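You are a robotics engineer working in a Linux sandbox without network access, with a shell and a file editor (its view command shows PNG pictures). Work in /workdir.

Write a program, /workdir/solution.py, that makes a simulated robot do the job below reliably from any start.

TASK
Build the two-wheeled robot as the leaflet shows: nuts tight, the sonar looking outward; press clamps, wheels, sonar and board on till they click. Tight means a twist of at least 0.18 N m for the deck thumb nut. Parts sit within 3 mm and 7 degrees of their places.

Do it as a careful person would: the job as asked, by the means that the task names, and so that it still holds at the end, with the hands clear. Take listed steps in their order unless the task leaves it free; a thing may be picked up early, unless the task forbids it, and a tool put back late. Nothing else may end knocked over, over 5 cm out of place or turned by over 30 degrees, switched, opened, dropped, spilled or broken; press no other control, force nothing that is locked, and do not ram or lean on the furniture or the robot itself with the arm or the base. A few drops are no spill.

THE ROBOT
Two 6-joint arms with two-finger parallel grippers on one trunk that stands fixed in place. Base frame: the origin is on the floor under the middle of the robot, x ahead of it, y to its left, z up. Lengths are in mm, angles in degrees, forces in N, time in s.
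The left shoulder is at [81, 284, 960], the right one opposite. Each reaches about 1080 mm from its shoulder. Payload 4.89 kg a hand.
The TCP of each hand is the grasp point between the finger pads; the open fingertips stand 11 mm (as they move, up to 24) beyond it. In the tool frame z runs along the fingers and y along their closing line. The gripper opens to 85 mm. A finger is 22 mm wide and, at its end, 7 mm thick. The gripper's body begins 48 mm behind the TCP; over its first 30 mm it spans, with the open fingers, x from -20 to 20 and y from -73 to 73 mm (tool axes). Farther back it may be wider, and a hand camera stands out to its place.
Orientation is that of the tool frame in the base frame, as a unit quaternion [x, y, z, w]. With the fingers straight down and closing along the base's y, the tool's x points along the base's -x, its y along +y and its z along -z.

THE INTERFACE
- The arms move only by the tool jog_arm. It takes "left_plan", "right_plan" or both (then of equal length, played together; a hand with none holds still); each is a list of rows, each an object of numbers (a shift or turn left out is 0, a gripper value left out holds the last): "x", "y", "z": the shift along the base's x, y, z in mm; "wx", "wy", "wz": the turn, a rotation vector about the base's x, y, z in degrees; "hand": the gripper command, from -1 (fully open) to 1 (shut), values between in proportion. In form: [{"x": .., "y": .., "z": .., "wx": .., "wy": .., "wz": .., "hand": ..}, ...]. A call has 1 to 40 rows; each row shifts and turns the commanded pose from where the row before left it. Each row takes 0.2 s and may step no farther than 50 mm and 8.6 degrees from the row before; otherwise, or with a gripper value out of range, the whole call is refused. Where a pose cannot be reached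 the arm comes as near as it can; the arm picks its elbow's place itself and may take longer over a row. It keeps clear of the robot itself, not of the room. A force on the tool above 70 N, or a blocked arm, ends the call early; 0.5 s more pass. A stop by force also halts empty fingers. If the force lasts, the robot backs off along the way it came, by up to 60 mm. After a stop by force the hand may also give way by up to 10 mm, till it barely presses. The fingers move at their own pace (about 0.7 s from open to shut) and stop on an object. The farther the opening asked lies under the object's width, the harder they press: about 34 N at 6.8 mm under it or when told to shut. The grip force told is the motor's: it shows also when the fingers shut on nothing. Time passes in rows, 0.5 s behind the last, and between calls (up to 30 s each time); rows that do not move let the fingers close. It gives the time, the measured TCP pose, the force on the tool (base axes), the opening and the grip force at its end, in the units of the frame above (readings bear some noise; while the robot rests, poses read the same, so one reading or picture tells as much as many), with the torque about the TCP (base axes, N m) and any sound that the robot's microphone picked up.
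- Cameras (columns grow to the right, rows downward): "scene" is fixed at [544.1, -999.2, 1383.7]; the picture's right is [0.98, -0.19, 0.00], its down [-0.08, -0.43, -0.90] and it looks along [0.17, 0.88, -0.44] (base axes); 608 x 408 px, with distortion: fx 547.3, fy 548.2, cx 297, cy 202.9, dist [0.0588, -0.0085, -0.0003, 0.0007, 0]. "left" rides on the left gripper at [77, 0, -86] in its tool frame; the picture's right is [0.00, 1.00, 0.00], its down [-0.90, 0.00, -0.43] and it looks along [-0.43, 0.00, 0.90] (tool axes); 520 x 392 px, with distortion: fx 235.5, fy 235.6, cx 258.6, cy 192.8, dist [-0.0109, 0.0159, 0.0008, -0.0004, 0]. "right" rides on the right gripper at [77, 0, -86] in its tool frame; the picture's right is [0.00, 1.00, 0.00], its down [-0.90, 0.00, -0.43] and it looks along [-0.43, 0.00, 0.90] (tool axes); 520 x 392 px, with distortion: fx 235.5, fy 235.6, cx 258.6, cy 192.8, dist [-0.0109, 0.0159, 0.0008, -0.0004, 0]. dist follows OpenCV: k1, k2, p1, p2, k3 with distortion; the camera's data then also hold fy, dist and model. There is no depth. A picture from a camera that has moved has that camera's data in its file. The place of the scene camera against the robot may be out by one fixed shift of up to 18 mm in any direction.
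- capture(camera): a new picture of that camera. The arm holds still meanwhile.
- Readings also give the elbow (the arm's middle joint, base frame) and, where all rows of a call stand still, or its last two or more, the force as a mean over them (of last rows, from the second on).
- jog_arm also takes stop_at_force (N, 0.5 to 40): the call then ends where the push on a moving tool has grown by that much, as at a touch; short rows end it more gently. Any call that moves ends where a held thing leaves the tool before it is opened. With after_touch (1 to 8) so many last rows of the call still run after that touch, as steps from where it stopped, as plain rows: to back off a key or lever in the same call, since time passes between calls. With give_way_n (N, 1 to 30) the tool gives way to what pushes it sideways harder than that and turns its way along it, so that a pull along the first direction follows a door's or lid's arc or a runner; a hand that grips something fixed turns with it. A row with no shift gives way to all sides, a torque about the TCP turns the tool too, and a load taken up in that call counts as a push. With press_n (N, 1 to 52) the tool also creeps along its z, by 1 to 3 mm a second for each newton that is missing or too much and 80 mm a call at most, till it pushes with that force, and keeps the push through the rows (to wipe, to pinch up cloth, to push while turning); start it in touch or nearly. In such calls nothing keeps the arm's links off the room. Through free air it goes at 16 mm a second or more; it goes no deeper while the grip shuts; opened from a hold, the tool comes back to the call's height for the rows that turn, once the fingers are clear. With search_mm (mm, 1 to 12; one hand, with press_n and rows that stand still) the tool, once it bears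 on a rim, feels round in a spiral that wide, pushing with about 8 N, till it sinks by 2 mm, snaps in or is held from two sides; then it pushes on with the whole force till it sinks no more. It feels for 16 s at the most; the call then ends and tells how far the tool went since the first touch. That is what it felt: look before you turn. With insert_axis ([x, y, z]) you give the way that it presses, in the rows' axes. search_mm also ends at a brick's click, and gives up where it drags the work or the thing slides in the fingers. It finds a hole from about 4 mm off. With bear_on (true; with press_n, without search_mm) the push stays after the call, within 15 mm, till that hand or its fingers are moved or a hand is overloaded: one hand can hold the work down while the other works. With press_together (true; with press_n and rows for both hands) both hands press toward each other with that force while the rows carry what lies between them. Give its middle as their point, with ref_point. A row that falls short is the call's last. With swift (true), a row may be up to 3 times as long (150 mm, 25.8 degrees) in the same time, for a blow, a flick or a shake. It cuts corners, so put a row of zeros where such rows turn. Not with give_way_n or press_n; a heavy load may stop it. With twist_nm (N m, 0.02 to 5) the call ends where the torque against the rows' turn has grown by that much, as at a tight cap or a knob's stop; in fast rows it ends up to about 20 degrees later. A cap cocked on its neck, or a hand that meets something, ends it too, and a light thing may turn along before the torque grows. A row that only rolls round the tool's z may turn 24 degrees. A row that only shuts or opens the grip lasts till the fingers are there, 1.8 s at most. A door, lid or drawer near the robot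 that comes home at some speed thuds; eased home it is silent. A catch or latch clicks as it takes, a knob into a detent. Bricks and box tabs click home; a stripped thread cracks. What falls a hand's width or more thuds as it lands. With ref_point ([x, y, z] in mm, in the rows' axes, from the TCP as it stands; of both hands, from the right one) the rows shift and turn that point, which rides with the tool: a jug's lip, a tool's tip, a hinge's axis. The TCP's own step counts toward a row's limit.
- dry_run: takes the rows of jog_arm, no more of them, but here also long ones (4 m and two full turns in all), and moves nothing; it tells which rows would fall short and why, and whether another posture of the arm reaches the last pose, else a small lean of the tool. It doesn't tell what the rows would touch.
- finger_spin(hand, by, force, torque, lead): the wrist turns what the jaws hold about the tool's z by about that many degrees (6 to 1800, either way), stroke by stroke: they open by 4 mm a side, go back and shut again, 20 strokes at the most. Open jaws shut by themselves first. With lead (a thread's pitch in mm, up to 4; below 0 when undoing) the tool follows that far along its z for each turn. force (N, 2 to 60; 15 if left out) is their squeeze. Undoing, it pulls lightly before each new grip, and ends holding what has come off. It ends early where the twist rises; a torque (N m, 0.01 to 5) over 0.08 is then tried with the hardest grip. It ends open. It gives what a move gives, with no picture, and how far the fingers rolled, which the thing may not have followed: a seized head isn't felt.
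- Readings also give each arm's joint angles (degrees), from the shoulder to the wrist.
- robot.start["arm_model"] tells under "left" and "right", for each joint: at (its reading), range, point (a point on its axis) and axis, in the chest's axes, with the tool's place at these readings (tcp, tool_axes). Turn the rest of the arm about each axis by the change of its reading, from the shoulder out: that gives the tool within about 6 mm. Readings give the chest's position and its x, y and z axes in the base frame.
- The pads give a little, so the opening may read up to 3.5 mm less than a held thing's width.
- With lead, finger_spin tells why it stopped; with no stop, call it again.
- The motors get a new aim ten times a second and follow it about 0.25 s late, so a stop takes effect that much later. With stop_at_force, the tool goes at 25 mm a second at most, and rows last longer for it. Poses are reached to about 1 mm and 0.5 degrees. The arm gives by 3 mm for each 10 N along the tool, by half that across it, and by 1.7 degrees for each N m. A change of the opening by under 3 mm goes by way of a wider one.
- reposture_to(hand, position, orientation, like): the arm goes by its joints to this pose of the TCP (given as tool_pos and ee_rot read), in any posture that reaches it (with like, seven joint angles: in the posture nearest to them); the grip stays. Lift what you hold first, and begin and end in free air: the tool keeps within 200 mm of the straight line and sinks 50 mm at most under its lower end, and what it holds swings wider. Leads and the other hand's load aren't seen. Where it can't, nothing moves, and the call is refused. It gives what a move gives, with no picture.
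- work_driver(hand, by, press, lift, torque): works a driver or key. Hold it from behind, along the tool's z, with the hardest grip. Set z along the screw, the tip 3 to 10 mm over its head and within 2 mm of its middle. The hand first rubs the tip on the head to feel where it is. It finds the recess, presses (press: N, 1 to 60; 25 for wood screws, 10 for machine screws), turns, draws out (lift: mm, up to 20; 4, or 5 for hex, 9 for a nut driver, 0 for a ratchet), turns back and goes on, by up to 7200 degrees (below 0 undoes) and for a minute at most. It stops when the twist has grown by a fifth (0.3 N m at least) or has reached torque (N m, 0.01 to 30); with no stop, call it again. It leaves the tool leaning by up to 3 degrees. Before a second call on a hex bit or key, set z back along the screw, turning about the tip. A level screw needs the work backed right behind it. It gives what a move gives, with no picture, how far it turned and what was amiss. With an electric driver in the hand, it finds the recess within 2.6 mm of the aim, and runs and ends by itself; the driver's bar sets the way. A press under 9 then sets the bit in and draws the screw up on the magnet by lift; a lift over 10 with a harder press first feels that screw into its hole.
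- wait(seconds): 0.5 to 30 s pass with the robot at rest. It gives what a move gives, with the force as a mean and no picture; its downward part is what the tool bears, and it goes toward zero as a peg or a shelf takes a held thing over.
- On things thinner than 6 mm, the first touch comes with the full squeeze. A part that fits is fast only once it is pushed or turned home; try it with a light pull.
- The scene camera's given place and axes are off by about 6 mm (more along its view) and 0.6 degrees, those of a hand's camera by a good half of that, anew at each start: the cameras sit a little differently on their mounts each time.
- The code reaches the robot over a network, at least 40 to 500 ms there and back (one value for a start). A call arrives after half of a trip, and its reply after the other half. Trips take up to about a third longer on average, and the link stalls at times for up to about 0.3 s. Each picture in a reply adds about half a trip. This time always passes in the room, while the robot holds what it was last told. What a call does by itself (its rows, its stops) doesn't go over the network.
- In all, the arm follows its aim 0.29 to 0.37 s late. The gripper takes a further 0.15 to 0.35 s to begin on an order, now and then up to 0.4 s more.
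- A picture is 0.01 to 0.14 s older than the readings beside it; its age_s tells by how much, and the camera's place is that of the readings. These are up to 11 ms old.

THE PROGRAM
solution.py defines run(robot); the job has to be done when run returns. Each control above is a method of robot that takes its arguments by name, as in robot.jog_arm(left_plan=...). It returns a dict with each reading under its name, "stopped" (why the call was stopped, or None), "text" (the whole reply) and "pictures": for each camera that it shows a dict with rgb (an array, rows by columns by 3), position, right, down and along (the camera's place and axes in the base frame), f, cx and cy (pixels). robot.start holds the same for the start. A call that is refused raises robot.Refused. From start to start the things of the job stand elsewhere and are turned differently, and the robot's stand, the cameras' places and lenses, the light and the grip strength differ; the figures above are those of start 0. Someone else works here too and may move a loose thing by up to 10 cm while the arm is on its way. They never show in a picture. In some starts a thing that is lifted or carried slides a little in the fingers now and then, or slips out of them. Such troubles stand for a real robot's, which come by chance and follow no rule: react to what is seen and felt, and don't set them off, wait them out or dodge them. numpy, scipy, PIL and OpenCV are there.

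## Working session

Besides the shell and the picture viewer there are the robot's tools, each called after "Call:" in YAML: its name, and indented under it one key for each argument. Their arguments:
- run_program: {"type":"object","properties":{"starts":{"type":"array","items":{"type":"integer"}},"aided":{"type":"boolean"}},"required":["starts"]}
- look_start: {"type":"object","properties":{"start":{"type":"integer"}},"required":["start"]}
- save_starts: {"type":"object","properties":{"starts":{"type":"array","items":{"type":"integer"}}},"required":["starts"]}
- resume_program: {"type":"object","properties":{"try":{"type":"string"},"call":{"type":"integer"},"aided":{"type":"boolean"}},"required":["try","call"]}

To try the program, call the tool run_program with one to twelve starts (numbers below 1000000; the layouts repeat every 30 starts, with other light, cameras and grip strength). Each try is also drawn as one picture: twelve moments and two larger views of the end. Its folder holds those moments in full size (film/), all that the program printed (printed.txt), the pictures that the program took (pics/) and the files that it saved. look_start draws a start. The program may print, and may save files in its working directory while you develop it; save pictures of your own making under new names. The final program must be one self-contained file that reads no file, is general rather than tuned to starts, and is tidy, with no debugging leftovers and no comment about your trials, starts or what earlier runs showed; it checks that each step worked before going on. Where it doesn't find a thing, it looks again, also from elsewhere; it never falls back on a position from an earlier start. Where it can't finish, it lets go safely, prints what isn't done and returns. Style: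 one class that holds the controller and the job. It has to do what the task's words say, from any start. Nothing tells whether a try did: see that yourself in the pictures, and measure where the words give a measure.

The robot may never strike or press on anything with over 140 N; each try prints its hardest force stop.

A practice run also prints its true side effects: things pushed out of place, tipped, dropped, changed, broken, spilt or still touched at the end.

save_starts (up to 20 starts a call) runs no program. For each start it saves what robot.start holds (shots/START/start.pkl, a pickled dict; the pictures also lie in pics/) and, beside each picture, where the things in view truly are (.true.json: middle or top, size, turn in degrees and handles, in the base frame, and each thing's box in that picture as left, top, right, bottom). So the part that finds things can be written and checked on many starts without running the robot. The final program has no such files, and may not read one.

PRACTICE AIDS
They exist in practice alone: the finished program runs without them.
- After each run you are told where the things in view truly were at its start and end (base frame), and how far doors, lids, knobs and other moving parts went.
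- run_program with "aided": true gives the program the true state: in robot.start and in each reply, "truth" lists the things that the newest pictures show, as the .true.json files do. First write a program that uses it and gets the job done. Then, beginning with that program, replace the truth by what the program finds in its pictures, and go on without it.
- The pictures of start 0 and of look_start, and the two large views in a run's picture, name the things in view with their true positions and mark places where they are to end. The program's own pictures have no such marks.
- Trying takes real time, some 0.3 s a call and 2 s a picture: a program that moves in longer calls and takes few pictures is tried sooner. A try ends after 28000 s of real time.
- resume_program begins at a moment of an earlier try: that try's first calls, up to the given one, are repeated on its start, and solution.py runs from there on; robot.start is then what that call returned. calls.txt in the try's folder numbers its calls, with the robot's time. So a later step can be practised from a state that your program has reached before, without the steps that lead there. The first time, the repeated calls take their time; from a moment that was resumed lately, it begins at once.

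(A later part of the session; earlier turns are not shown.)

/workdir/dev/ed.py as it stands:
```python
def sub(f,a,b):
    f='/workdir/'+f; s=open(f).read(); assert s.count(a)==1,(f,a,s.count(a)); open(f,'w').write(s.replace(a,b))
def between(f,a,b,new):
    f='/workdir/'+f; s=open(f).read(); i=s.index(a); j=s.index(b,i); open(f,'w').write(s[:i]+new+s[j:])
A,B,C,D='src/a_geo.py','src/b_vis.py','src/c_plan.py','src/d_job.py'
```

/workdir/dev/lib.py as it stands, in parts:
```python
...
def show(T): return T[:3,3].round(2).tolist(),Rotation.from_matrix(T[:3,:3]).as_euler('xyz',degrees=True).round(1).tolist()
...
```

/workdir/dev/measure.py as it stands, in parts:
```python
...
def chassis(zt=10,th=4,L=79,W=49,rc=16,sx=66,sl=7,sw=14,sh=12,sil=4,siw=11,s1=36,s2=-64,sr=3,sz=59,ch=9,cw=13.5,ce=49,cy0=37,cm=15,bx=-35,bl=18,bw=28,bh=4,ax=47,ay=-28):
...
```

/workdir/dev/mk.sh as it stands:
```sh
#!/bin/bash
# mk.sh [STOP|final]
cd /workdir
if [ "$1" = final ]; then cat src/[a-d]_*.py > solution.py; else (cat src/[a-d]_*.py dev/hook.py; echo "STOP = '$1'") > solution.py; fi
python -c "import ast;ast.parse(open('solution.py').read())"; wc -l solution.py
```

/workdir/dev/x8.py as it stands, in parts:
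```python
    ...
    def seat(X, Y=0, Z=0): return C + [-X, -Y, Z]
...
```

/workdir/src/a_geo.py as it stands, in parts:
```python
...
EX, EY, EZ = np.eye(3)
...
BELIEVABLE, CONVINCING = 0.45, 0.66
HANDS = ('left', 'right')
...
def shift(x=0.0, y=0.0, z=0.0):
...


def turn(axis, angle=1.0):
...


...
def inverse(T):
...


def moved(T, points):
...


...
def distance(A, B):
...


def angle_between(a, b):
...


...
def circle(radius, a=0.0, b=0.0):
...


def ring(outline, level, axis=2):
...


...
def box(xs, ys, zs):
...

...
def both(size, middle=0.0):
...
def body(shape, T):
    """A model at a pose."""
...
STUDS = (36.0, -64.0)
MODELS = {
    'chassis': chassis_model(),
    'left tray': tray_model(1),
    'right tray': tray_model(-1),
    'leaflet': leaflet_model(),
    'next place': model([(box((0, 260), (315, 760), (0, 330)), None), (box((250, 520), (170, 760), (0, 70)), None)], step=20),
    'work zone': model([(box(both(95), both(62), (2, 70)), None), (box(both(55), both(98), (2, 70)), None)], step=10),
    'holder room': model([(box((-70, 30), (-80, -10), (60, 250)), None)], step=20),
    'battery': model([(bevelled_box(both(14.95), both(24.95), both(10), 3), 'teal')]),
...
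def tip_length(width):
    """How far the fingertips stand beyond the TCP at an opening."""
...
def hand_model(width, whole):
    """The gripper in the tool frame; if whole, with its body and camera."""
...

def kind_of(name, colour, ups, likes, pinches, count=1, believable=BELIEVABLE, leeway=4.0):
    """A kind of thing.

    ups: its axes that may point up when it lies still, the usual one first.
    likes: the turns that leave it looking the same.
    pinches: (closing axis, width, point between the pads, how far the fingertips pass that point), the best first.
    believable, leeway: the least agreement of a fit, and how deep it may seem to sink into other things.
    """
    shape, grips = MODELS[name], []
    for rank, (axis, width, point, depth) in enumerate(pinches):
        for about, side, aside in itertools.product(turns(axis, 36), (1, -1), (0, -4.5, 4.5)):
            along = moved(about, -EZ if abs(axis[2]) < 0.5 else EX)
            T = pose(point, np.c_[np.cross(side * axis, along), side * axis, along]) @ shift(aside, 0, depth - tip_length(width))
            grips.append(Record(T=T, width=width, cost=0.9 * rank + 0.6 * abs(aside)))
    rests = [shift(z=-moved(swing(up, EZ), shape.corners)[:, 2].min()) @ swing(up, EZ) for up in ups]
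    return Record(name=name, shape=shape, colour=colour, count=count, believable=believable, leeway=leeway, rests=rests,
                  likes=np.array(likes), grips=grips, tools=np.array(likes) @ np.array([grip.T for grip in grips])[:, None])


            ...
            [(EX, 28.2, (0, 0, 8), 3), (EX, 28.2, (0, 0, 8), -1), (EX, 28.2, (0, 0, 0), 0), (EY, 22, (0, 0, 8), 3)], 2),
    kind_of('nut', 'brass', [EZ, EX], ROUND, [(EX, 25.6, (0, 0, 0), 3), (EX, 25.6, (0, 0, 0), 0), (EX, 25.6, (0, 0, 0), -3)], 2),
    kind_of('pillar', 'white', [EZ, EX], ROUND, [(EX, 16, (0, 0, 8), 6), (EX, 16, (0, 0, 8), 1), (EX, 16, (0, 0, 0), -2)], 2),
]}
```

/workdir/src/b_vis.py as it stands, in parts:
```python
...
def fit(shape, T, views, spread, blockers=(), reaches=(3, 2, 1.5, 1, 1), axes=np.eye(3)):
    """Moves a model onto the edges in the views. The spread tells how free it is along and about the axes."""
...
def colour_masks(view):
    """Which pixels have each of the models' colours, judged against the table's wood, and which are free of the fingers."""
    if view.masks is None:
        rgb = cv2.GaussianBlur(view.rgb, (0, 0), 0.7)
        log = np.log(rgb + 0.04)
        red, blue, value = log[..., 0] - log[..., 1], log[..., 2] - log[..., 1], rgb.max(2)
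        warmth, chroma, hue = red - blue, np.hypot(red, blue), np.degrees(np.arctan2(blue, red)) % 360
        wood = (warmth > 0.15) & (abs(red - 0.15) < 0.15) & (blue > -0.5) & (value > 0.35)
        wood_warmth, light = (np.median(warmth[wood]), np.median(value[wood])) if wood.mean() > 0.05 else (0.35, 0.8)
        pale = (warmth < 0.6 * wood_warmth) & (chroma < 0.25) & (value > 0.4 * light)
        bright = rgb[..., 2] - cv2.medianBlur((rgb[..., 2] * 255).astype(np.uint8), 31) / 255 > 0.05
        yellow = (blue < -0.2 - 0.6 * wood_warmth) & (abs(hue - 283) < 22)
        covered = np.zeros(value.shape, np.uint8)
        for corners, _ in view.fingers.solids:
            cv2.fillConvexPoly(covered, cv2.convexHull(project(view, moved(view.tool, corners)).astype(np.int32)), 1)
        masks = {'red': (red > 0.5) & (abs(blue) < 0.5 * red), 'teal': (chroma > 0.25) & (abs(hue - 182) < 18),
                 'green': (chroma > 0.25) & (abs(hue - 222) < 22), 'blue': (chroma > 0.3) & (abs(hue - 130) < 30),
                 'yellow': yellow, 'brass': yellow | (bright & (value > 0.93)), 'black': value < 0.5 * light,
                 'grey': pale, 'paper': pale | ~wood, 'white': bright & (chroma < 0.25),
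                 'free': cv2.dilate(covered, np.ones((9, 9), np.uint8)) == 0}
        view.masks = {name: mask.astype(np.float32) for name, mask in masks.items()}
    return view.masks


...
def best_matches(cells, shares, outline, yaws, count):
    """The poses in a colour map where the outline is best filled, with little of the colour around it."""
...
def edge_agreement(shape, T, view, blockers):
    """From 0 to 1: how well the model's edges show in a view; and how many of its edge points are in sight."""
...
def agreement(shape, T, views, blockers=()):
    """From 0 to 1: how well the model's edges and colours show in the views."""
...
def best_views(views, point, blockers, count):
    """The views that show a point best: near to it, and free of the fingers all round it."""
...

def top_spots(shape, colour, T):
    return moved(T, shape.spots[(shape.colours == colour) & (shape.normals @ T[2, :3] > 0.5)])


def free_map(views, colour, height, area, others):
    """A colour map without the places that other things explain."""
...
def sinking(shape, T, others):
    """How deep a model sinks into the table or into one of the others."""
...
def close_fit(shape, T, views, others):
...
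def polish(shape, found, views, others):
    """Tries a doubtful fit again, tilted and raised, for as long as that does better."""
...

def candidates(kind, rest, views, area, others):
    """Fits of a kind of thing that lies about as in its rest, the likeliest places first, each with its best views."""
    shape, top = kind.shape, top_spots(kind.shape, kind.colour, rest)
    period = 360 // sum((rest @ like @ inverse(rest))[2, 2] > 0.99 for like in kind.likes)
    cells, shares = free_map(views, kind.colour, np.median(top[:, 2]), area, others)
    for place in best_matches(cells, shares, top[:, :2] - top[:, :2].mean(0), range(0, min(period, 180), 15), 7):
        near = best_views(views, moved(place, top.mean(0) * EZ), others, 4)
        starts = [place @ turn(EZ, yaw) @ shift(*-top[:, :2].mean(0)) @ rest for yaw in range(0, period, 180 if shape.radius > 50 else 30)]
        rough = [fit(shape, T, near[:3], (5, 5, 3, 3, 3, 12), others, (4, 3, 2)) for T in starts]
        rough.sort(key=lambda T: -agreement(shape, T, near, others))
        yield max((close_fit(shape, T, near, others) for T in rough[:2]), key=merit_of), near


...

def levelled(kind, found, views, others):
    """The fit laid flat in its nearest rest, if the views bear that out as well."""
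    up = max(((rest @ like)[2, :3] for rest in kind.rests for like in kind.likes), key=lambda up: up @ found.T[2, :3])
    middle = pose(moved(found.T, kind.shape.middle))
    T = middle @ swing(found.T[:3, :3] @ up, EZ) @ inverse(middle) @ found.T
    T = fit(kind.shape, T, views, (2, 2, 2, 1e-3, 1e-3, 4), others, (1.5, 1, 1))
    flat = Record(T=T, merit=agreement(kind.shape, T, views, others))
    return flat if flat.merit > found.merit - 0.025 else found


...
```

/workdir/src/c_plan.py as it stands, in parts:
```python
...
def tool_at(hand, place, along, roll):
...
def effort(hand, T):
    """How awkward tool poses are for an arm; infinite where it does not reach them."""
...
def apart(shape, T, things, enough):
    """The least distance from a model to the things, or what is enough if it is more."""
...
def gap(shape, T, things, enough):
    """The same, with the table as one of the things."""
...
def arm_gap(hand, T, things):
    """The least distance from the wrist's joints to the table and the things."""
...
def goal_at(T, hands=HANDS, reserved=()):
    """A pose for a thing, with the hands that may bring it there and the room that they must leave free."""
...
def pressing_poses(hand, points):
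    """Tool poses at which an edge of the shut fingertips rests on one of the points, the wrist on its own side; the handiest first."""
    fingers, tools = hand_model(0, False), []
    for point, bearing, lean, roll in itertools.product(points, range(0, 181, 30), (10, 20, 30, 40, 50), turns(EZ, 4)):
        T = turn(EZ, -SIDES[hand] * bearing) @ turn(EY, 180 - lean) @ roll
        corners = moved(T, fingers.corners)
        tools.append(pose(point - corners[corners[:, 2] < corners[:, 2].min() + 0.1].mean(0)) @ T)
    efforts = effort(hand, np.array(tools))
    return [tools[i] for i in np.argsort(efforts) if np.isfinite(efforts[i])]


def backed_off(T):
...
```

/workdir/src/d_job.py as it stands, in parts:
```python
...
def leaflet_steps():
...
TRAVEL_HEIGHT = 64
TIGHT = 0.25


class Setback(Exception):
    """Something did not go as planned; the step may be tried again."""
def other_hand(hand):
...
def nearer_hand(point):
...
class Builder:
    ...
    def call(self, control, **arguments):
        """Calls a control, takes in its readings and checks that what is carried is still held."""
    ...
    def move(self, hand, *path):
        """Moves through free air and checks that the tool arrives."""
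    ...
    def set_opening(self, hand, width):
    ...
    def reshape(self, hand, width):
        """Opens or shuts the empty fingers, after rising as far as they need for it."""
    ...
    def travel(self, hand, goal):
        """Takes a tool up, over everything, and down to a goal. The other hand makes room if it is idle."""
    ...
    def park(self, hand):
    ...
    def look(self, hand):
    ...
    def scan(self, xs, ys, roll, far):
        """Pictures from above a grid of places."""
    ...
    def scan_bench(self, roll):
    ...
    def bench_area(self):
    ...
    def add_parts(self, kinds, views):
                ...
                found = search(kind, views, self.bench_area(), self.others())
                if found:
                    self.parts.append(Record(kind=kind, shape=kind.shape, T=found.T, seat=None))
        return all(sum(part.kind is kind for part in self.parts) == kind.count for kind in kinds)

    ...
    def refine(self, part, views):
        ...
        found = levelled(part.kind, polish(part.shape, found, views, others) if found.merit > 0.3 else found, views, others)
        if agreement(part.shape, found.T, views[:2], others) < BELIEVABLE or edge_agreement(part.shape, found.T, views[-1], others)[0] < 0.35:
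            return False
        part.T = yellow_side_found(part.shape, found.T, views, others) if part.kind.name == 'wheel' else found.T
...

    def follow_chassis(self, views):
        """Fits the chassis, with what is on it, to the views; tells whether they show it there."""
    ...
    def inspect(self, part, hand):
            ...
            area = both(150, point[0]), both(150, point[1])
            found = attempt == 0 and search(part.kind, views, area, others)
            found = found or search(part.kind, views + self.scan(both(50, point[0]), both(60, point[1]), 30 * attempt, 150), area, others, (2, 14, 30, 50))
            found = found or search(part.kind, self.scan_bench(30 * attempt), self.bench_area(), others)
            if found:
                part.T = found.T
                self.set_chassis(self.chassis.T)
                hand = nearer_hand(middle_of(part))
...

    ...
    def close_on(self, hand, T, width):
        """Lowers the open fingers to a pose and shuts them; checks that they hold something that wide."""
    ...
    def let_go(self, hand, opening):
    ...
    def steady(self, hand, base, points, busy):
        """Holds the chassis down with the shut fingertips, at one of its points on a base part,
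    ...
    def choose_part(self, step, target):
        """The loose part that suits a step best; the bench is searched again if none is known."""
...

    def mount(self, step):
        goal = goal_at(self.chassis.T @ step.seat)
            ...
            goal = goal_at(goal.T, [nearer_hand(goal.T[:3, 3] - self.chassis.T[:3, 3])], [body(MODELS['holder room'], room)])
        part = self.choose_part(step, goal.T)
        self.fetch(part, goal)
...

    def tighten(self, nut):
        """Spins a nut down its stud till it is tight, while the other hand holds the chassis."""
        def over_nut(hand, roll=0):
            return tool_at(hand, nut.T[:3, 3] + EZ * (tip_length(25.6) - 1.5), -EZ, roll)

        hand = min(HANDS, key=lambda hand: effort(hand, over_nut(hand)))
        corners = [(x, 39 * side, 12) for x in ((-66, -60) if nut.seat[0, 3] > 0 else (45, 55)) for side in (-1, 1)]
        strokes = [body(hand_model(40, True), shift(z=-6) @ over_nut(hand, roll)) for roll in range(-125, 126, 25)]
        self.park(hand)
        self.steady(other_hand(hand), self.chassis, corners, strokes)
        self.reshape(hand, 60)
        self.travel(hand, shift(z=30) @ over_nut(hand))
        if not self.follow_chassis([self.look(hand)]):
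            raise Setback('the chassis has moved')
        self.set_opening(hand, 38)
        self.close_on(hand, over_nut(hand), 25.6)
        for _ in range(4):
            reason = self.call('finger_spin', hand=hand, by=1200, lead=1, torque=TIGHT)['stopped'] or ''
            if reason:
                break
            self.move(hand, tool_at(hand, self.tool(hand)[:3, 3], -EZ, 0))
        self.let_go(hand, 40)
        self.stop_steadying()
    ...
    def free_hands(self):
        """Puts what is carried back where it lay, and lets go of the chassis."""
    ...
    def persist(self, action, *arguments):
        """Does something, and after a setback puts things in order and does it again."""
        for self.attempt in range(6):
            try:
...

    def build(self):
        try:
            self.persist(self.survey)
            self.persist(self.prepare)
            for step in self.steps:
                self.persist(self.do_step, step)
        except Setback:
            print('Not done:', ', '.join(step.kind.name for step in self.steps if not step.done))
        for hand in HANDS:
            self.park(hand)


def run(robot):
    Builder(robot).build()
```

View /tmp/a.png

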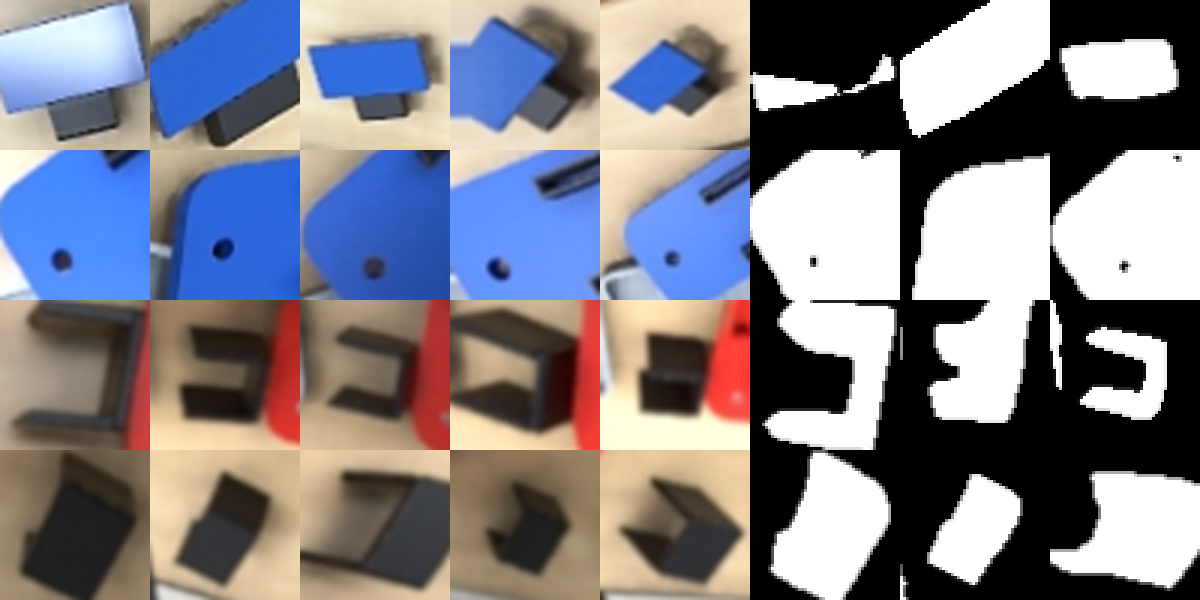

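```bash
cd /workdir && cat > /tmp/p.py <<'EOF'
exec(open('/workdir/dev/ed.py').read())
sub(A,"""def kind_of(name, colour, ups, likes, pinches, count=1, believable=BELIEVABLE, leeway=4.0):""",
"""def top_spots(shape, colour, T):
    return moved(T, shape.spots[(shape.colours == colour) & (shape.normals @ T[2, :3] > 0.5)])


def kind_of(name, colour, ups, likes, pinches, count=1, bored=False, believable=BELIEVABLE, leeway=3.0):""")
sub(A,"""    believable, leeway: the least""","""    bored: whether a bore shows in its top when it stands as usual.
    believable, leeway: the least""")
sub(A,"""    return Record(name=name, shape=shape, colour=colour, count=count, believable=believable, leeway=leeway, rests=rests,
""","""    marks = [Record(rest=rests[0], colour='bore', spots=ring(circle(3.3), np.ptp(shape.corners[:, 2])))] * bored
    marks += [Record(rest=rest, colour=colour, spots=top_spots(shape, colour, rest)) for rest in rests]
    return Record(name=name, shape=shape, count=count, believable=believable, leeway=leeway, rests=rests, marks=marks,
""")
sub(A,"(EX, 25.6, (0, 0, 0), -3)], 2),","(EX, 25.6, (0, 0, 0), -3)], 2, True),")
sub(A,"(EX, 16, (0, 0, 0), -2)], 2),","(EX, 16, (0, 0, 0), -2)], 2, True),")
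sub(B,"""def top_spots(shape, colour, T):
    return moved(T, shape.spots[(shape.colours == colour) & (shape.normals @ T[2, :3] > 0.5)])


""","")
sub(B,"""        covered = np.zeros""","""        rings = [cv2.circle(np.zeros((2 * r + 1,) * 2, np.uint8), (r, r), r, 1) for r in (3, 5, 8)]
        bore = np.max([cv2.erode(rgb.mean(2), kernel) for kernel in rings], 0) > rgb.mean(2) + 0.08
        covered = np.zeros""")
sub(B,"'white': bright & (chroma < 0.25),","'white': bright & (chroma < 0.25), 'bore': bore,")
between(B,"def candidates(","def levelled(",'''def credit(kind, found, others):
    """A fit's merit, less what speaks against it: an unusual rest, floating, or taking another thing's room."""
    if any(other.shape is kind.shape and distance(other.T, found.T) < 14 for other in others):
        return 0
    usual = max((kind.rests[0] @ like)[2, :3] @ found.T[2, :3] for like in kind.likes) > 0.9
    depth = sinking(kind.shape, found.T, others)
    return found.merit - 0.08 * (not usual) - 0.1 * max(0, depth - kind.leeway + 1.5 * (not usual), -depth - 3)


def candidates(kind, mark, height, views, area, others):
    """Fits of a kind of thing where one of its marks shows, the likeliest places first, each with its best views."""
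    shape, rest, top = kind.shape, shift(z=height) @ mark.rest, mark.spots + height * EZ
    period = 360 // sum((rest @ like @ inverse(rest))[2, 2] > 0.99 for like in kind.likes)
    cells, shares = free_map(views, mark.colour, np.median(top[:, 2]), area, others)
    for place in best_matches(cells, shares, top[:, :2] - top[:, :2].mean(0), range(0, min(period, 180), 15), 7):
        near = best_views(views, moved(place, top.mean(0) * EZ), others, 4)
        starts = [place @ turn(EZ, yaw) @ shift(*-top[:, :2].mean(0)) @ rest for yaw in range(0, period, 180 if shape.radius > 50 else 30)]
        rough = [fit(shape, T, near[:3], (5, 5, 3, 3, 3, 12), others, (4, 3, 2)) for T in starts]
        rough.sort(key=lambda T: -agreement(shape, T, near, others))
        yield max((close_fit(shape, T, near, others) for T in rough[:2]), key=merit_of), near


def search(kind, views, area, others, heights=(2,)):
    """The fit of a kind of thing within an area that the views bear out best, or None."""
    def rated(found):
        return Record(T=found.T, merit=credit(kind, found, others))

    doubtful = []
    for height, mark in itertools.product(heights, kind.marks):
        for found, near in candidates(kind, mark, height, views, area, others):
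            if rated(found).merit > CONVINCING:
                return rated(found)
            doubtful.append((found, near))
    doubtful.sort(key=lambda pair: -pair[0].merit - rated(pair[0]).merit)
    fits = [polish(kind.shape, found, near, others) for found, near in doubtful[:3]] + [found for found, _ in doubtful]
    return max((found for found in map(rated, fits) if found.merit > kind.believable), key=merit_of, default=None)


''')
EOF
python /tmp/p.py; S=($(ls dev/set | sed 's/.pkl//')); export OMP_NUM_THREADS=1; (python dev/evalset.py ${S[@]:0:10} > /tmp/e1.txt 2>&1 & python dev/evalset.py ${S[@]:10} > /tmp/e2.txt 2>&1; wait); cat /tmp/e1.txt /tmp/e2.txt
```

```text
1020 38s deck 0.75 s2.5; batt 0.73; boar 0.74; sona 0.79; whee 0.80 s2.2; whee 0.78 s2.4; moto 0.70; moto 0.67; clam 0.73; clam 0.72; nut 0.67; nut 0.64; pill 0.66; pill 0.62 MISSED []
1021 40s deck 0.86; batt 0.80; boar 0.74; sona 0.79; whee 0.79 s2.2; whee 0.81 s2.2; moto 0.76; moto 0.76; clam 0.75; clam 0.78; nut 0.78; nut 0.70; pill 0.67; pill 0.64 MISSED []
1022 27s deck 0.84 s2.4; batt 0.76; boar 0.69; sona 0.84; whee 0.83 s2.5; whee 0.82 s2.4; moto 0.73; moto 0.69; clam 0.76; clam 0.72; nut 0.66; nut 0.65; pill 0.79; pill 0.75 MISSED []
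1024 20s deck 0.85 s2.2; batt 0.76; boar 0.75; sona 0.80; whee 0.80 s2.2; whee 0.79 s2.0; moto 0.70; moto 0.74; clam 0.78; clam 0.73; nut 0.69; nut 0.68; pill 0.76; pill 0.76 MISSED []
1026 33s deck 0.80 s2.2; batt 0.77; boar 0.73 s1.5; sona 0.68; whee 0.82 s2.4; whee 0.78 s2.4; moto 0.68; moto 0.74; clam 0.76; clam 0.76; nut 0.73; nut 0.69; pill 0.74; pill 0.64 MISSED []
1027 27s deck 0.91 s2.3; batt 0.83; boar 0.69; sona 0.75; whee 0.79 s2.4; whee 0.87 s2.1; moto 0.75; moto 0.80; clam 0.76; clam 0.73; nut 0.75; nut 0.71; pill 0.74; pill 0.76 MISSED []
1028 28s deck 0.84 s2.4; batt 0.77; boar 0.79; sona 0.81; whee 0.86 s2.3; whee 0.77 s2.4; moto 0.78; moto 0.74; clam 0.78; clam 0.71; nut 0.69; nut 0.65; pill 0.75; pill 0.78 MISSED []
1029 23s deck 0.83 s2.5; batt 0.78; boar 0.67; sona 0.80; whee 0.82 s2.3; whee 0.84 s2.2; moto 0.67; moto 0.68; clam 0.76; clam 0.75; nut 0.76; nut 0.73; pill 0.67; pill 0.68 MISSED []
1030 42s deck 0.74 s2.3; batt 0.81; boar 0.63; sona 0.73; whee 0.87 s2.5; whee 0.84 s2.2; moto 0.67; moto 0.76; clam 0.81; clam 0.78; nut 0.70; nut 0.71; pill 0.73; pill 0.65 MISSED []
1031 16s deck 0.79 s2.5; batt 0.73; boar 0.76; sona 0.87; whee 0.82 s2.1; whee 0.81 s2.1; moto 0.73; moto 0.75; clam 0.77; clam 0.74; nut 0.79; nut 0.73; pill 0.75; pill 0.67 MISSED []
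1032 146s deck 0.77 s2.5; batt 0.69; boar 0.70; sona 0.76; whee 0.78 s2.3; whee 0.69 s2.4; moto 0.62; moto 0.58; clam 0.64; clam 0.62; nut 0.72; nut 0.68; pill 0.62; pill 0.53 MISSED []
1033 21s deck 0.87; batt 0.81; boar 0.73; sona 0.83; whee 0.85 s2.5; whee 0.82 s2.3; moto 0.72; moto 0.79; clam 0.74; clam 0.76; nut 0.78; nut 0.74; pill 0.78 s2.9; pill 0.77 MISSED []
1034 20s deck 0.90; batt 0.81; boar 0.75; sona 0.82 s2.4; whee 0.85 s2.2; whee 0.85 s2.4; moto 0.74; moto 0.77; clam 0.79; clam 0.76; nut 0.69; nut 0.72; pill 0.77; pill 0.83 MISSED []
1035 95s deck 0.72 s2.5; batt 0.68; boar 0.67; sona 0.56; whee 0.72 s2.4; whee 0.68 s2.4; moto 0.68; moto 0.63; clam 0.67; clam 0.71; nut 0.64; nut 0.57; pill 0.68; pill 0.73 MISSED []
1036 30s deck 0.86 s2.2; batt 0.79; boar 0.75; sona 0.83; whee 0.79 s2.4; whee 0.77 s2.5; moto 0.76; moto 0.64; clam 0.69; clam 0.74; nut 0.73; nut 0.72; pill 0.73; pill 0.72 MISSED []
1037 100s deck 0.80 s2.4; batt 0.74; boar 0.66; sona 0.78; whee 0.72 s2.4; whee 0.76 s2.2; moto 0.63; moto 0.57; clam 0.70; clam 0.55; nut 0.81; nut 0.54; pill 0.68; pill 0.51 MISSED []
```

```bash
cd /workdir && for s in 1031 1035; do echo == $s; sed -n '/do_step nut/,$p' runs/028_start$s/trace.txt | cut -c1-260 | head -60; done
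```

```text
== 1031
t502 #206 do_step nut
  #212 refine nut True [651.9 -116.2 11.0|-0.1 -1.9 7.4] d0.3 ['0.74', '0.66'] truth[-0.9, -0.8, -0.0]
  #212 pick nut right w26 g0.0 cost2.1 lean 2>0 roll -8>1 open 42>36
  #215 refine nut True [651.9 -116.3 11.0|-0.0 -1.6 8.0] d0.1 ['0.74', '0.67', '0.79'] truth[-0.9, -0.7, -0.0]
  #224 hold [0.0, -0.0, 0.0] [-0.0, 0.0, -0.0] ['0.33', '0.50'] truth[-0.5, -0.6, -0.0]
  #224 chassis True [-0.34 -0.08 0.00|-0.0 0.0 0.0] 0.69 truth[-0.9, -0.9, -0.0]
  #226 feel 2.0 [-0.8, 0.2, 2.0] [0.0, 0.8, 0.5] [-0.07, -0.03, 0.0] True 25.7
  #230 chassis True [0.33 -0.45 -0.00|0.0 0.0 -0.4] 0.67 truth[-0.5, -0.3, 0.0]
  #234 chassis True [0.13 0.22 0.00|-0.0 -0.0 0.0] 0.65 truth[-0.4, -0.1, -0.0]
  #236 feel 3.0 [0.2, 0.2, 3.0] [-0.6, -0.2, 0.6] [0.0, 0.01, 0.03] True 0.0
  #237 steady right [-71.7 48.2 33.4|139.4 0.1 29.9] [-7.3, -1.2, 20.1]
  #240 chassis True [0.03 0.22 -0.00|0.0 0.0 0.1] 0.73 truth[-0.4, 0.1, 0.0]
    spin t649 roll -150 w39 [590.9, 30.0, 83.5] [0.7, -1.0, -0.7] [-0.02, -0.04, -0.01] | H [699.2, -16.7, 33.2] [-4.1, -0.8, 20.8] [([626.0, 30.0, 770.0], -89.0)]
    spin t719 roll -150 w40 [590.4, 29.5, 82.0] [0.2, -0.6, 0.1] [-0.01, 0.0, -0.01] | H [699.4, -16.6, 33.2] [-2.4, -0.2, 20.0] [([626.0, 30.0, 770.0], -89.0)]
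    A t788 roll -55 w39 [591.8, 32.5, 84.1] [-0.7, 0.4, -1.0] [0.0, 0.0, -0.01] | H [699.6, -16.4, 33.3] [-0.5, 0.7, 19.4] [([628.0, 32.0, 770.0], -91.0)]
7, 19.4]
right_mean force: [-0.84, 0.16, 19.55]
right_still pressing with: 20
right_wrist_torque: [0.13, 0.25, -0.09]
right_width: 0.0
right_finger_force: 24.1
right_joint angles: [10.3, 53.3, 0.0, 72.8, 110.5, 52.1, -24.9]
right_elbow: [395.1, -351.9, 1215.3]
chest position: [-0.5, -0.1, 960.0]
chest axes: [[1.0, 0.0, 0.0005], [0.0, 1.0, 0.0], [-0.0005, 0.0, 1.0]]
fingers rolled: 399.0
strokes: 8
   #251 stopped the force on the tool passed its limit at 70 N (the readings are from after the stop); the commanded pose is now the measured one 80.0
    spin t800 roll -118 w0 [592.3, 32.2, 86.7] [-1.2, -0.2, 1.9] [-0.02, 0.03, -0.01] | H [699.9, -16.8, 33.5] [1.0, -0.2, 1.2] [([629.0, 32.0, 770.0], -91.0)]
  #253 unsteady [-0.5, 0.1, 1.7]
  #254 SETBACK the nut is not tight
  #260 chassis True [-2.51 -1.22 -0.00|0.0 0.0 -1.3] 0.71 truth[0.1, -0.1, 0.0]
t820 #260 do_step nut
  #263 chassis True [0.06 -0.07 0.00|-0.0 -0.0 0.1] 0.53 truth[0.2, -0.2, 0.0]
  #265 feel 3.7 [-0.3, 0.3, 3.7] [0.6, -0.4, 0.5] [-0.03, -0.01, -0.01] True 0.0
  #266 steady right [-60.0 48.8 31.4|129.4 0.3 1.1] [-3.6, -0.7, 20.1]
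  #269 chassis True [-0.87 0.31 0.00|-0.0 0.0 0.0] 0.64 truth[-0.7, -1.9, 2.0]
   #274 stopped the grip shut on nothing 37.0
    spin t877 roll 76 w0 [592.6, 33.1, 87.2] [-0.9, -0.4, 1.2] [-0.02, 0.02, 0.01] | H [689.2, -17.8, 31.7] [0.1, 0.1, 20.3] [([630.0, 32.0, 770.0], -91.0)]
  #276 unsteady [0.6, -1.9, 20.0]
  #277 SETBACK the nut is not tight
  #284 chassis True [-0.21 0.03 -0.00|0.0 -0.0 -0.6] 0.70 truth[-0.9, 0.2, 0.0]
t900 #284 do_step nut
  #289 chassis True [0.05 -0.04 0.00|-0.0 0.0 0.1] 0.52 truth[-0.9, 0.1, 0.0]
  #291 feel 3.8 [-0.3, 0.0, 3.8] [-0.1, 0.0, 1.1] [0.01, 0.0, 0.02] True 0.0
  #292 steady right [-60.2 49.9 31.3|129.5 -0.1 1.6] [-6.3, -2.4, 22.3]
  #295 chassis True [-0.68 0.68 0.00|-0.0 0.0 -0.1] 0.59 truth[-0.5, -2.2, 3.0]
    grip t933 roll 0 w26 [594.6, 31.7, 84.3] [1.2, -0.6, 0.3] [0.03, 0.01, -0.04] | H [689.6, -18.7, 31.7] [-4.0, 0.1, 18.6] [([630.0, 31.0, 771.0], -92.0)]
    B0 t936 roll -15 w26 [594.7, 32.3, 84.5] [0.9, 1.6, 2.0] [0.11, -0.04, 0.16] | H [689.9, -18.8, 31.6] [-3.0, 0.6, 19.6] [([631.0, 31.0, 771.0], -92.0)]
    B1 t939 roll -30 w26 [594.7, 32.5, 84.4] [-0.9, 1.9, 1.2] [0.15, -0.07, 0.13] | H [690.0, -19.0, 31.6] [-2.7, -0.9, 18.6] [([631.0, 31.0, 771.0], -92.0)]
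    B2 t941 roll -45 w26 [594.7, 32.2, 84.8] [2.1, 1.1, 2.0] [0.02, -0.04, 0.16] | H [690.0, -19.4, 31.5] [-1.5, -0.5, 20.2] [([631.0, 31.0, 772.0], -92.0)]
    B3 t944 roll -60 w26 [595.1, 32.1, 85.5] [2.3, 1.2, 2.4] [0.05, -0.03, 0.16] | H [690.0, -19.7, 31.4] [-2.9, -0.7, 19.5] [([631.0, 30.0, 773.0], -92.0)]
    B4 t947 roll -75 w26 [595.9, 32.4, 85.3] [5.3, 0.4, 1.4] [-0.04, -0.11, 0.15] | H [690.0, -19.8, 31.4] [-2.8, -2.0, 20.4] [([631.0, 30.0, 773.0], -92.0)]
    B5 t949 roll -90 w26 [596.2, 31.8, 84.5] [8.0, -1.0, 0.5] [-0.01, -0.09, 0.17] | H [689.9, -19.5, 31.5] [-2.2, -0.3, 20.7] [([631.0, 30.0, 772.0], -92.0)]
    B6 t952 roll -105 w26 [595.8, 31.3, 84.3] [5.0, -1.0, 0.3] [0.01, -0.09, 0.14] | H [689.7, -19.3, 31.6] [-2.8, -0.7, 21.2] [([631.0, 31.0, 772.0], -92.0)]
    B7 t954 roll -120 w26 [594.6, 32.0, 84.1] [1.9, -1.3, 0.1] [0.03, -0.02, 0.07] | H [689.6, -19.2, 31.6] [-2.1, -1.4, 19.6] [([632.0, 32.0, 772.0], -93.0)]
    B8 t958 roll -135 w26 [594.6, 32.0, 84.6] [-1.8, 0.9, -0.2] [0.12, 0.08, 0.1] | H [689.8, -19.4, 31.5] [-1.1, -0.8, 19.7] [([632.0, 32.0, 772.0], -94.0)]
    B9 t961 roll -150 w26 [594.4, 32.5, 84.7] [1.1, 0.5, 1.6] [0.0, -0.05, 0.13] | H [689.9, -19.5, 31.5] [-1.1, -1.4, 18.5] [([633.0, 32.0, 772.0], -94.0)]
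    B10 t963 roll -165 w26 [594.6, 32.4, 84.9] [-0.4, 2.2, 1.4] [0.06, -0.01, 0.11] | H [689.9, -19.7, 31.4] [-1.5, -2.4, 18.6] [([633.0, 32.0, 773.0], -94.0)]
    B11 t966 roll -175 w26 [594.5, 31.0, 85.5] [-0.1, 3.3, 1.5] [0.16, -0.06, 0.15] | H [689.9, -19.9, 31.3] [-0.8, -2.4, 19.7] [([632.0, 31.0, 773.0], -94.0)]
== 1035
```

```bash
cd /workdir && for s in 1031 1033 1030 1034 1036; do echo == $s; sed -n '/do_step nut/,$p' runs/027_start$s/trace.txt | grep -E 'stopped|SETBACK|do_step|steady' | cut -c1-230 | head -24; done
```

```text
== 1031
t1215 #519 do_step nut
  #532 SETBACK the nut slipped out of the fingers
   #533 stopped stopped in row 1 (right hand): the held thing left the tool; the commanded pose is now the measured one 
t1264 #540 do_step nut
  #570 steady right [-65.8 50.3 36.1|-179.9 50.6 93.0] [-4.2, 0.0, 17.7]
   #583 stopped the grip shut on nothing 286.0
  #585 unsteady [4.8, -2.4, 18.7]
  #586 SETBACK the nut is not tight
t1567 #597 do_step nut
  #605 steady right [-68.2 49.5 31.9|129.3 0.1 11.6] [-4.0, -0.7, 19.5]
   #613 stopped the twist at the wrist rose to the torque asked for 1.0
  #614 unsteady [-0.3, -0.8, 19.8]
t1624 #617 do_step nut
  #651 steady right [64.5 47.3 36.0|-179.6 51.0 40.3] [-2.1, -0.9, 20.0]
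   #663 stopped the grip shut on nothing 510.0
  #666 unsteady [3.0, -2.5, 20.6]
  #667 SETBACK the nut is not tight
t1966 #677 do_step nut
  #683 steady left [64.9 -45.9 35.4|179.3 50.8 -29.8] [-1.5, -0.6, 19.6]
   #691 stopped the twist at the wrist rose to the torque asked for 52.0
  #692 unsteady [-1.6, -0.2, 19.7]
t2034 #695 do_step board
== 1033
t1361 #537 do_step nut
  #573 steady left [-71.7 -48.4 32.0|-139.4 -0.0 -29.9] [-6.4, 2.9, 19.7]
   #585 stopped the twist at the wrist rose to the torque asked for 77.0
  #586 unsteady [0.3, -0.5, 21.3]
t1622 #589 do_step nut
  #622 steady left [65.5 -43.8 34.7|179.8 51.1 -27.0] [-1.7, 1.2, 20.4]
   #634 stopped the twist at the wrist rose to the torque asked for 77.0
  #635 unsteady [-0.4, 0.9, 19.0]
t1886 #638 do_step board
== 1030
== 1034
== 1036
t1063 #492 do_step nut
  #528 steady right [-66.3 48.4 32.2|129.3 0.1 1.8] [-5.1, -0.9, 21.1]
   #541 stopped the twist at the wrist rose to the torque asked for 78.0
  #542 unsteady [-0.8, -0.3, 21.1]
  #552 SETBACK the nut does not lie in its seat
t1341 #556 do_step nut
    self.persist(self.do_step, step)
  File "solution.py", line 1360, in do_step
```

```bash
cd /workdir && cat > /tmp/p.py <<'EOF'
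exec(open('/workdir/dev/ed.py').read())
sub(D,"""        if agreement(part.shape, found.T, views[:2], others) < BELIEVABLE or edge_agreement(part.shape, found.T, views[-1], others)[0] < 0.35:
""","""        found.merit = agreement(part.shape, found.T, views[:2], others)
        if credit(part.kind, found, others) < BELIEVABLE or edge_agreement(part.shape, found.T, views[-1], others)[0] < 0.35:
""")
between(D,"            found = attempt == 0 and search(part.kind, views, area, others)","            if found:\n                part.T = found.T","""            found = attempt == 0 and search(part.kind, views, area, others)
            if not found:
                views += self.scan(both(50, point[0]), both(60, point[1]), 30 * attempt, 150)
                found = search(part.kind, views, area, others, (2, 14, 30, 50))
            found = found or search(part.kind, views + self.scan_bench(30 * attempt), self.bench_area(), others)
""")
between(D,"    def mount(self, step):","        part = self.choose_part(step, goal.T)",'''    def goal_of(self, step):
        """Where a step's part goes. A wheel is brought by the hand on its side, which leaves the other room to hold the chassis."""
        T = self.chassis.T @ step.seat
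        if step.kind.name != 'wheel':
            return goal_at(T)
        room = body(MODELS['holder room'], self.chassis.T @ shift(y=-45 * np.sign(step.seat[1, 3])))
        return goal_at(T, [nearer_hand(T[:3, 3] - self.chassis.T[:3, 3])], [room])

    def mount(self, step):
        goal = self.goal_of(step)
''')
sub(A,"box((-70, 30), (-80, -10), (60, 250))","box((-70, 30), both(35), (60, 250))")
between(D,"    def tighten(self, nut):","        self.let_go(hand, 40)",'''    def tighten(self, nut):
        """Spins a nut down its stud till it is tight, while the other hand holds the chassis."""
        def round_nut(hand, roll=0):
            return tool_at(hand, np.r_[nut.T[:2, 3], DECK_TOP + 3.5 + tip_length(NUT_WIDTH)], -EZ, roll)

        hand = sorted(HANDS, key=lambda hand: effort(hand, round_nut(hand)))[self.attempt % 3 == 2]
        corners = [(x, y, 12) for x in ((-64, -58) if nut.seat[0, 3] > 0 else (45, 55)) for y in (-39, -36, 36, 39)]
        strokes = [body(hand_model(40, True), round_nut(hand, roll)) for roll in range(-150, 126, 25)]
        self.park(hand)
        self.steady(other_hand(hand), self.chassis, corners, strokes)
        self.reshape(hand, 60)
        self.travel(hand, shift(z=38) @ round_nut(hand))
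        if not self.follow_chassis([self.look(hand)]):
            raise Setback('the chassis has moved')
        self.set_opening(hand, 38)
        self.close_on(hand, round_nut(hand), NUT_WIDTH)
        for _ in range(7):
            reason = self.call('finger_spin', hand=hand, by=600, lead=1, force=25, torque=TIGHT)['stopped'] or ''
            if reason:
                break
            self.move(hand, round_nut(hand))
''')
sub(D,"TIGHT = 0.25\n","DECK_TOP, NUT_WIDTH = 49, 25.6\nTIGHT = 0.25\n")
between(D,"    def build(self):","def run(robot):",'''    def build(self):
        try:
            self.persist(self.survey)
            self.persist(self.prepare)
            for step in self.steps:
                self.persist(self.do_step, step)
        except Setback:
            print('Not done:', ', '.join(step.kind.name for step in self.steps if not step.done))
        self.withdraw()

    def withdraw(self):
        """Lets go of everything and takes both hands away from the work."""
        for _ in range(3):
            try:
                self.free_hands()
                for hand in HANDS:
                    self.park(hand)
                return
            except Setback as setback:
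                print(f'Setback: {setback}.')


''')
sub(D,"for self.attempt in range(6):","for self.attempt in range(8):")
EOF
python /tmp/p.py; cat > /tmp/t3.py <<'EOF'
exec(open('/workdir/dev/lib.py').read()); exec(open('/workdir/src/d_job.py').read())
steps=leaflet_steps()
for cx,cy,yaw in ((600,0,180),(700,0,180),(760,0,180),(650,90,195),(650,-90,165),(580,-100,180)):
    C=shift(cx,cy)@turn(EZ,yaw); ch=body(MODELS['chassis'],C); parts=[body(s.kind.shape,C@s.seat) for s in steps[:-1]]
    out=[]
    for x in STUDS:
        p=moved(C,np.array([x,0,49+3.5+tip_length(25.6)]))
        for hand in HANDS:
            corners=[(a,y,12) for a in ((-64,-58) if x>0 else (45,55)) for y in (-39,-36,36,39)]
            busy=[body(hand_model(40,True),tool_at(hand,p,-EZ,r)) for r in range(-150,126,25)]; o=other_hand(hand); f=hand_model(0,True); things=[ch]+parts
            st=[T for T in pressing_poses(o,moved(C,np.array(corners,float))) if arm_gap(o,T,things+busy)>20 and gap(f,T,parts,3)>=3 and gap(f,shift(z=7)@T,things,4)>=4]
            out.append((x,hand,'%.2f'%effort(hand,busy[6].T),[sum(all(apart(f,n,busy,room)>=room for n in (T,backed_off(T))) for T in st) for room in (30,18,8)]))
    print(cx,cy,yaw,out,flush=True)
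EOF
OMP_NUM_THREADS=1 python /tmp/t3.py
```

```text
600 0 180 [(36.0, 'left', '0.55', [0, 3, 4]), (36.0, 'right', '0.55', [0, 1, 1]), (-64.0, 'left', '0.63', [11, 20, 29]), (-64.0, 'right', '0.63', [10, 22, 31])]
700 0 180 [(36.0, 'left', '0.63', [0, 3, 4]), (36.0, 'right', '0.63', [0, 1, 1]), (-64.0, 'left', '0.72', [14, 20, 29]), (-64.0, 'right', '0.72', [14, 22, 31])]
760 0 180 [(36.0, 'left', '0.68', [0, 2, 4]), (36.0, 'right', '0.68', [0, 0, 1]), (-64.0, 'left', '0.77', [13, 22, 27]), (-64.0, 'right', '0.77', [13, 24, 29])]
650 90 195 [(36.0, 'left', '0.55', [1, 2, 4]), (36.0, 'right', '0.64', [0, 1, 1]), (-64.0, 'left', '0.62', [10, 23, 35]), (-64.0, 'right', '0.73', [9, 20, 31])]
650 -90 165 [(36.0, 'left', '0.64', [0, 2, 4]), (36.0, 'right', '0.55', [0, 1, 4]), (-64.0, 'left', '0.73', [9, 20, 31]), (-64.0, 'right', '0.62', [10, 23, 34])]
580 -100 180 [(36.0, 'left', '0.61', [0, 1, 2]), (36.0, 'right', '0.47', [0, 0, 1]), (-64.0, 'left', '0.68', [14, 20, 27]), (-64.0, 'right', '0.56', [11, 25, 30])]
```

```bash
cd /workdir && sed -i 's/product(points, range(0, 181, 30), (10, 20, 30, 40, 50), turns(EZ, 4))/product(points, range(0, 181, 15), (10, 20, 30, 40, 50), turns(EZ, 4))/' src/c_plan.py && sed -i 's/((-64,-58) if x>0/((-66,-60) if x>0/; s/for x in STUDS:/for x in STUDS[:1]:/' /tmp/t3.py && cat >> /tmp/t3.py <<'EOF'
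for T in st:
    r=min(apart(f,n,busy,40) for n in (T,backed_off(T)))
    if r>5: print(show(inverse(C)@T),'lean %.0f'%angle_between(T[:3,2],-EZ),T[:3,2].round(2),'%.0f'%r,'%.0f'%arm_gap(o,T,things+busy))
print(len(st))
EOF
time OMP_NUM_THREADS=1 python /tmp/t3.py
```

```text
600 0 180 [(36.0, 'left', '0.55', [2, 10, 12]), (36.0, 'right', '0.55', [0, 2, 8])]
700 0 180 [(36.0, 'left', '0.63', [1, 8, 12]), (36.0, 'right', '0.63', [0, 3, 7])]
760 0 180 [(36.0, 'left', '0.68', [1, 7, 12]), (36.0, 'right', '0.68', [0, 3, 7])]
650 90 195 [(36.0, 'left', '0.55', [1, 7, 13]), (36.0, 'right', '0.64', [0, 2, 7])]
650 -90 165 [(36.0, 'left', '0.64', [1, 6, 11]), (36.0, 'right', '0.55', [0, 5, 11])]
580 -100 180 [(36.0, 'left', '0.61', [3, 6, 13]), (36.0, 'right', '0.47', [0, 2, 7])]
([-62.74, -49.23, 34.73], [-140.0, 0.0, -15.0]) lean 40 [-0.17 -0.62 -0.77] 6 39
([-68.74, -49.23, 34.73], [-140.0, 0.0, -15.0]) lean 40 [-0.17 -0.62 -0.77] 6 43
([-71.29, -48.17, 34.73], [-140.0, 0.0, -30.0]) lean 40 [-0.32 -0.56 -0.77] 12 32
([-66.0, -48.76, 32.59], [-130.0, 0.0, 0.0]) lean 50 [ 0.   -0.77 -0.64] 13 60
([-68.53, -48.43, 32.59], [-130.0, 0.0, -15.0]) lean 50 [-0.2  -0.74 -0.64] 22 62
([-60.0, -50.48, 35.99], [-180.0, 50.0, -90.0]) lean 50 [ 0.   -0.77 -0.64] 10 57
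([-66.0, -50.48, 35.99], [-180.0, 50.0, -90.0]) lean 50 [ 0.   -0.77 -0.64] 15 61
([-66.0, -49.59, 34.73], [140.0, 0.0, 180.0]) lean 40 [ 0.   -0.64 -0.77] 6 46
([-68.97, -50.09, 35.99], [-180.0, 50.0, -105.0]) lean 50 [-0.2  -0.74 -0.64] 28 62
([-66.0, -48.76, 32.59], [130.0, 0.0, 180.0]) lean 50 [ 0.   -0.77 -0.64] 13 60
16
real	0m43.649s
user	0m43.306s
sys	0m0.237s
```

```bash
cd /workdir && cat > /tmp/p.py <<'EOF'
exec(open('/workdir/dev/ed.py').read())
sub(D,"((-64, -58) if nut.seat[0, 3] > 0 else (45, 55)) for y in (-39, -36, 36, 39)]","((-66, -60) if nut.seat[0, 3] > 0 else (48, 56)) for y in both(39)]")
EOF
python /tmp/p.py; dev/mk.sh
```

```text
1543 solution.py
```

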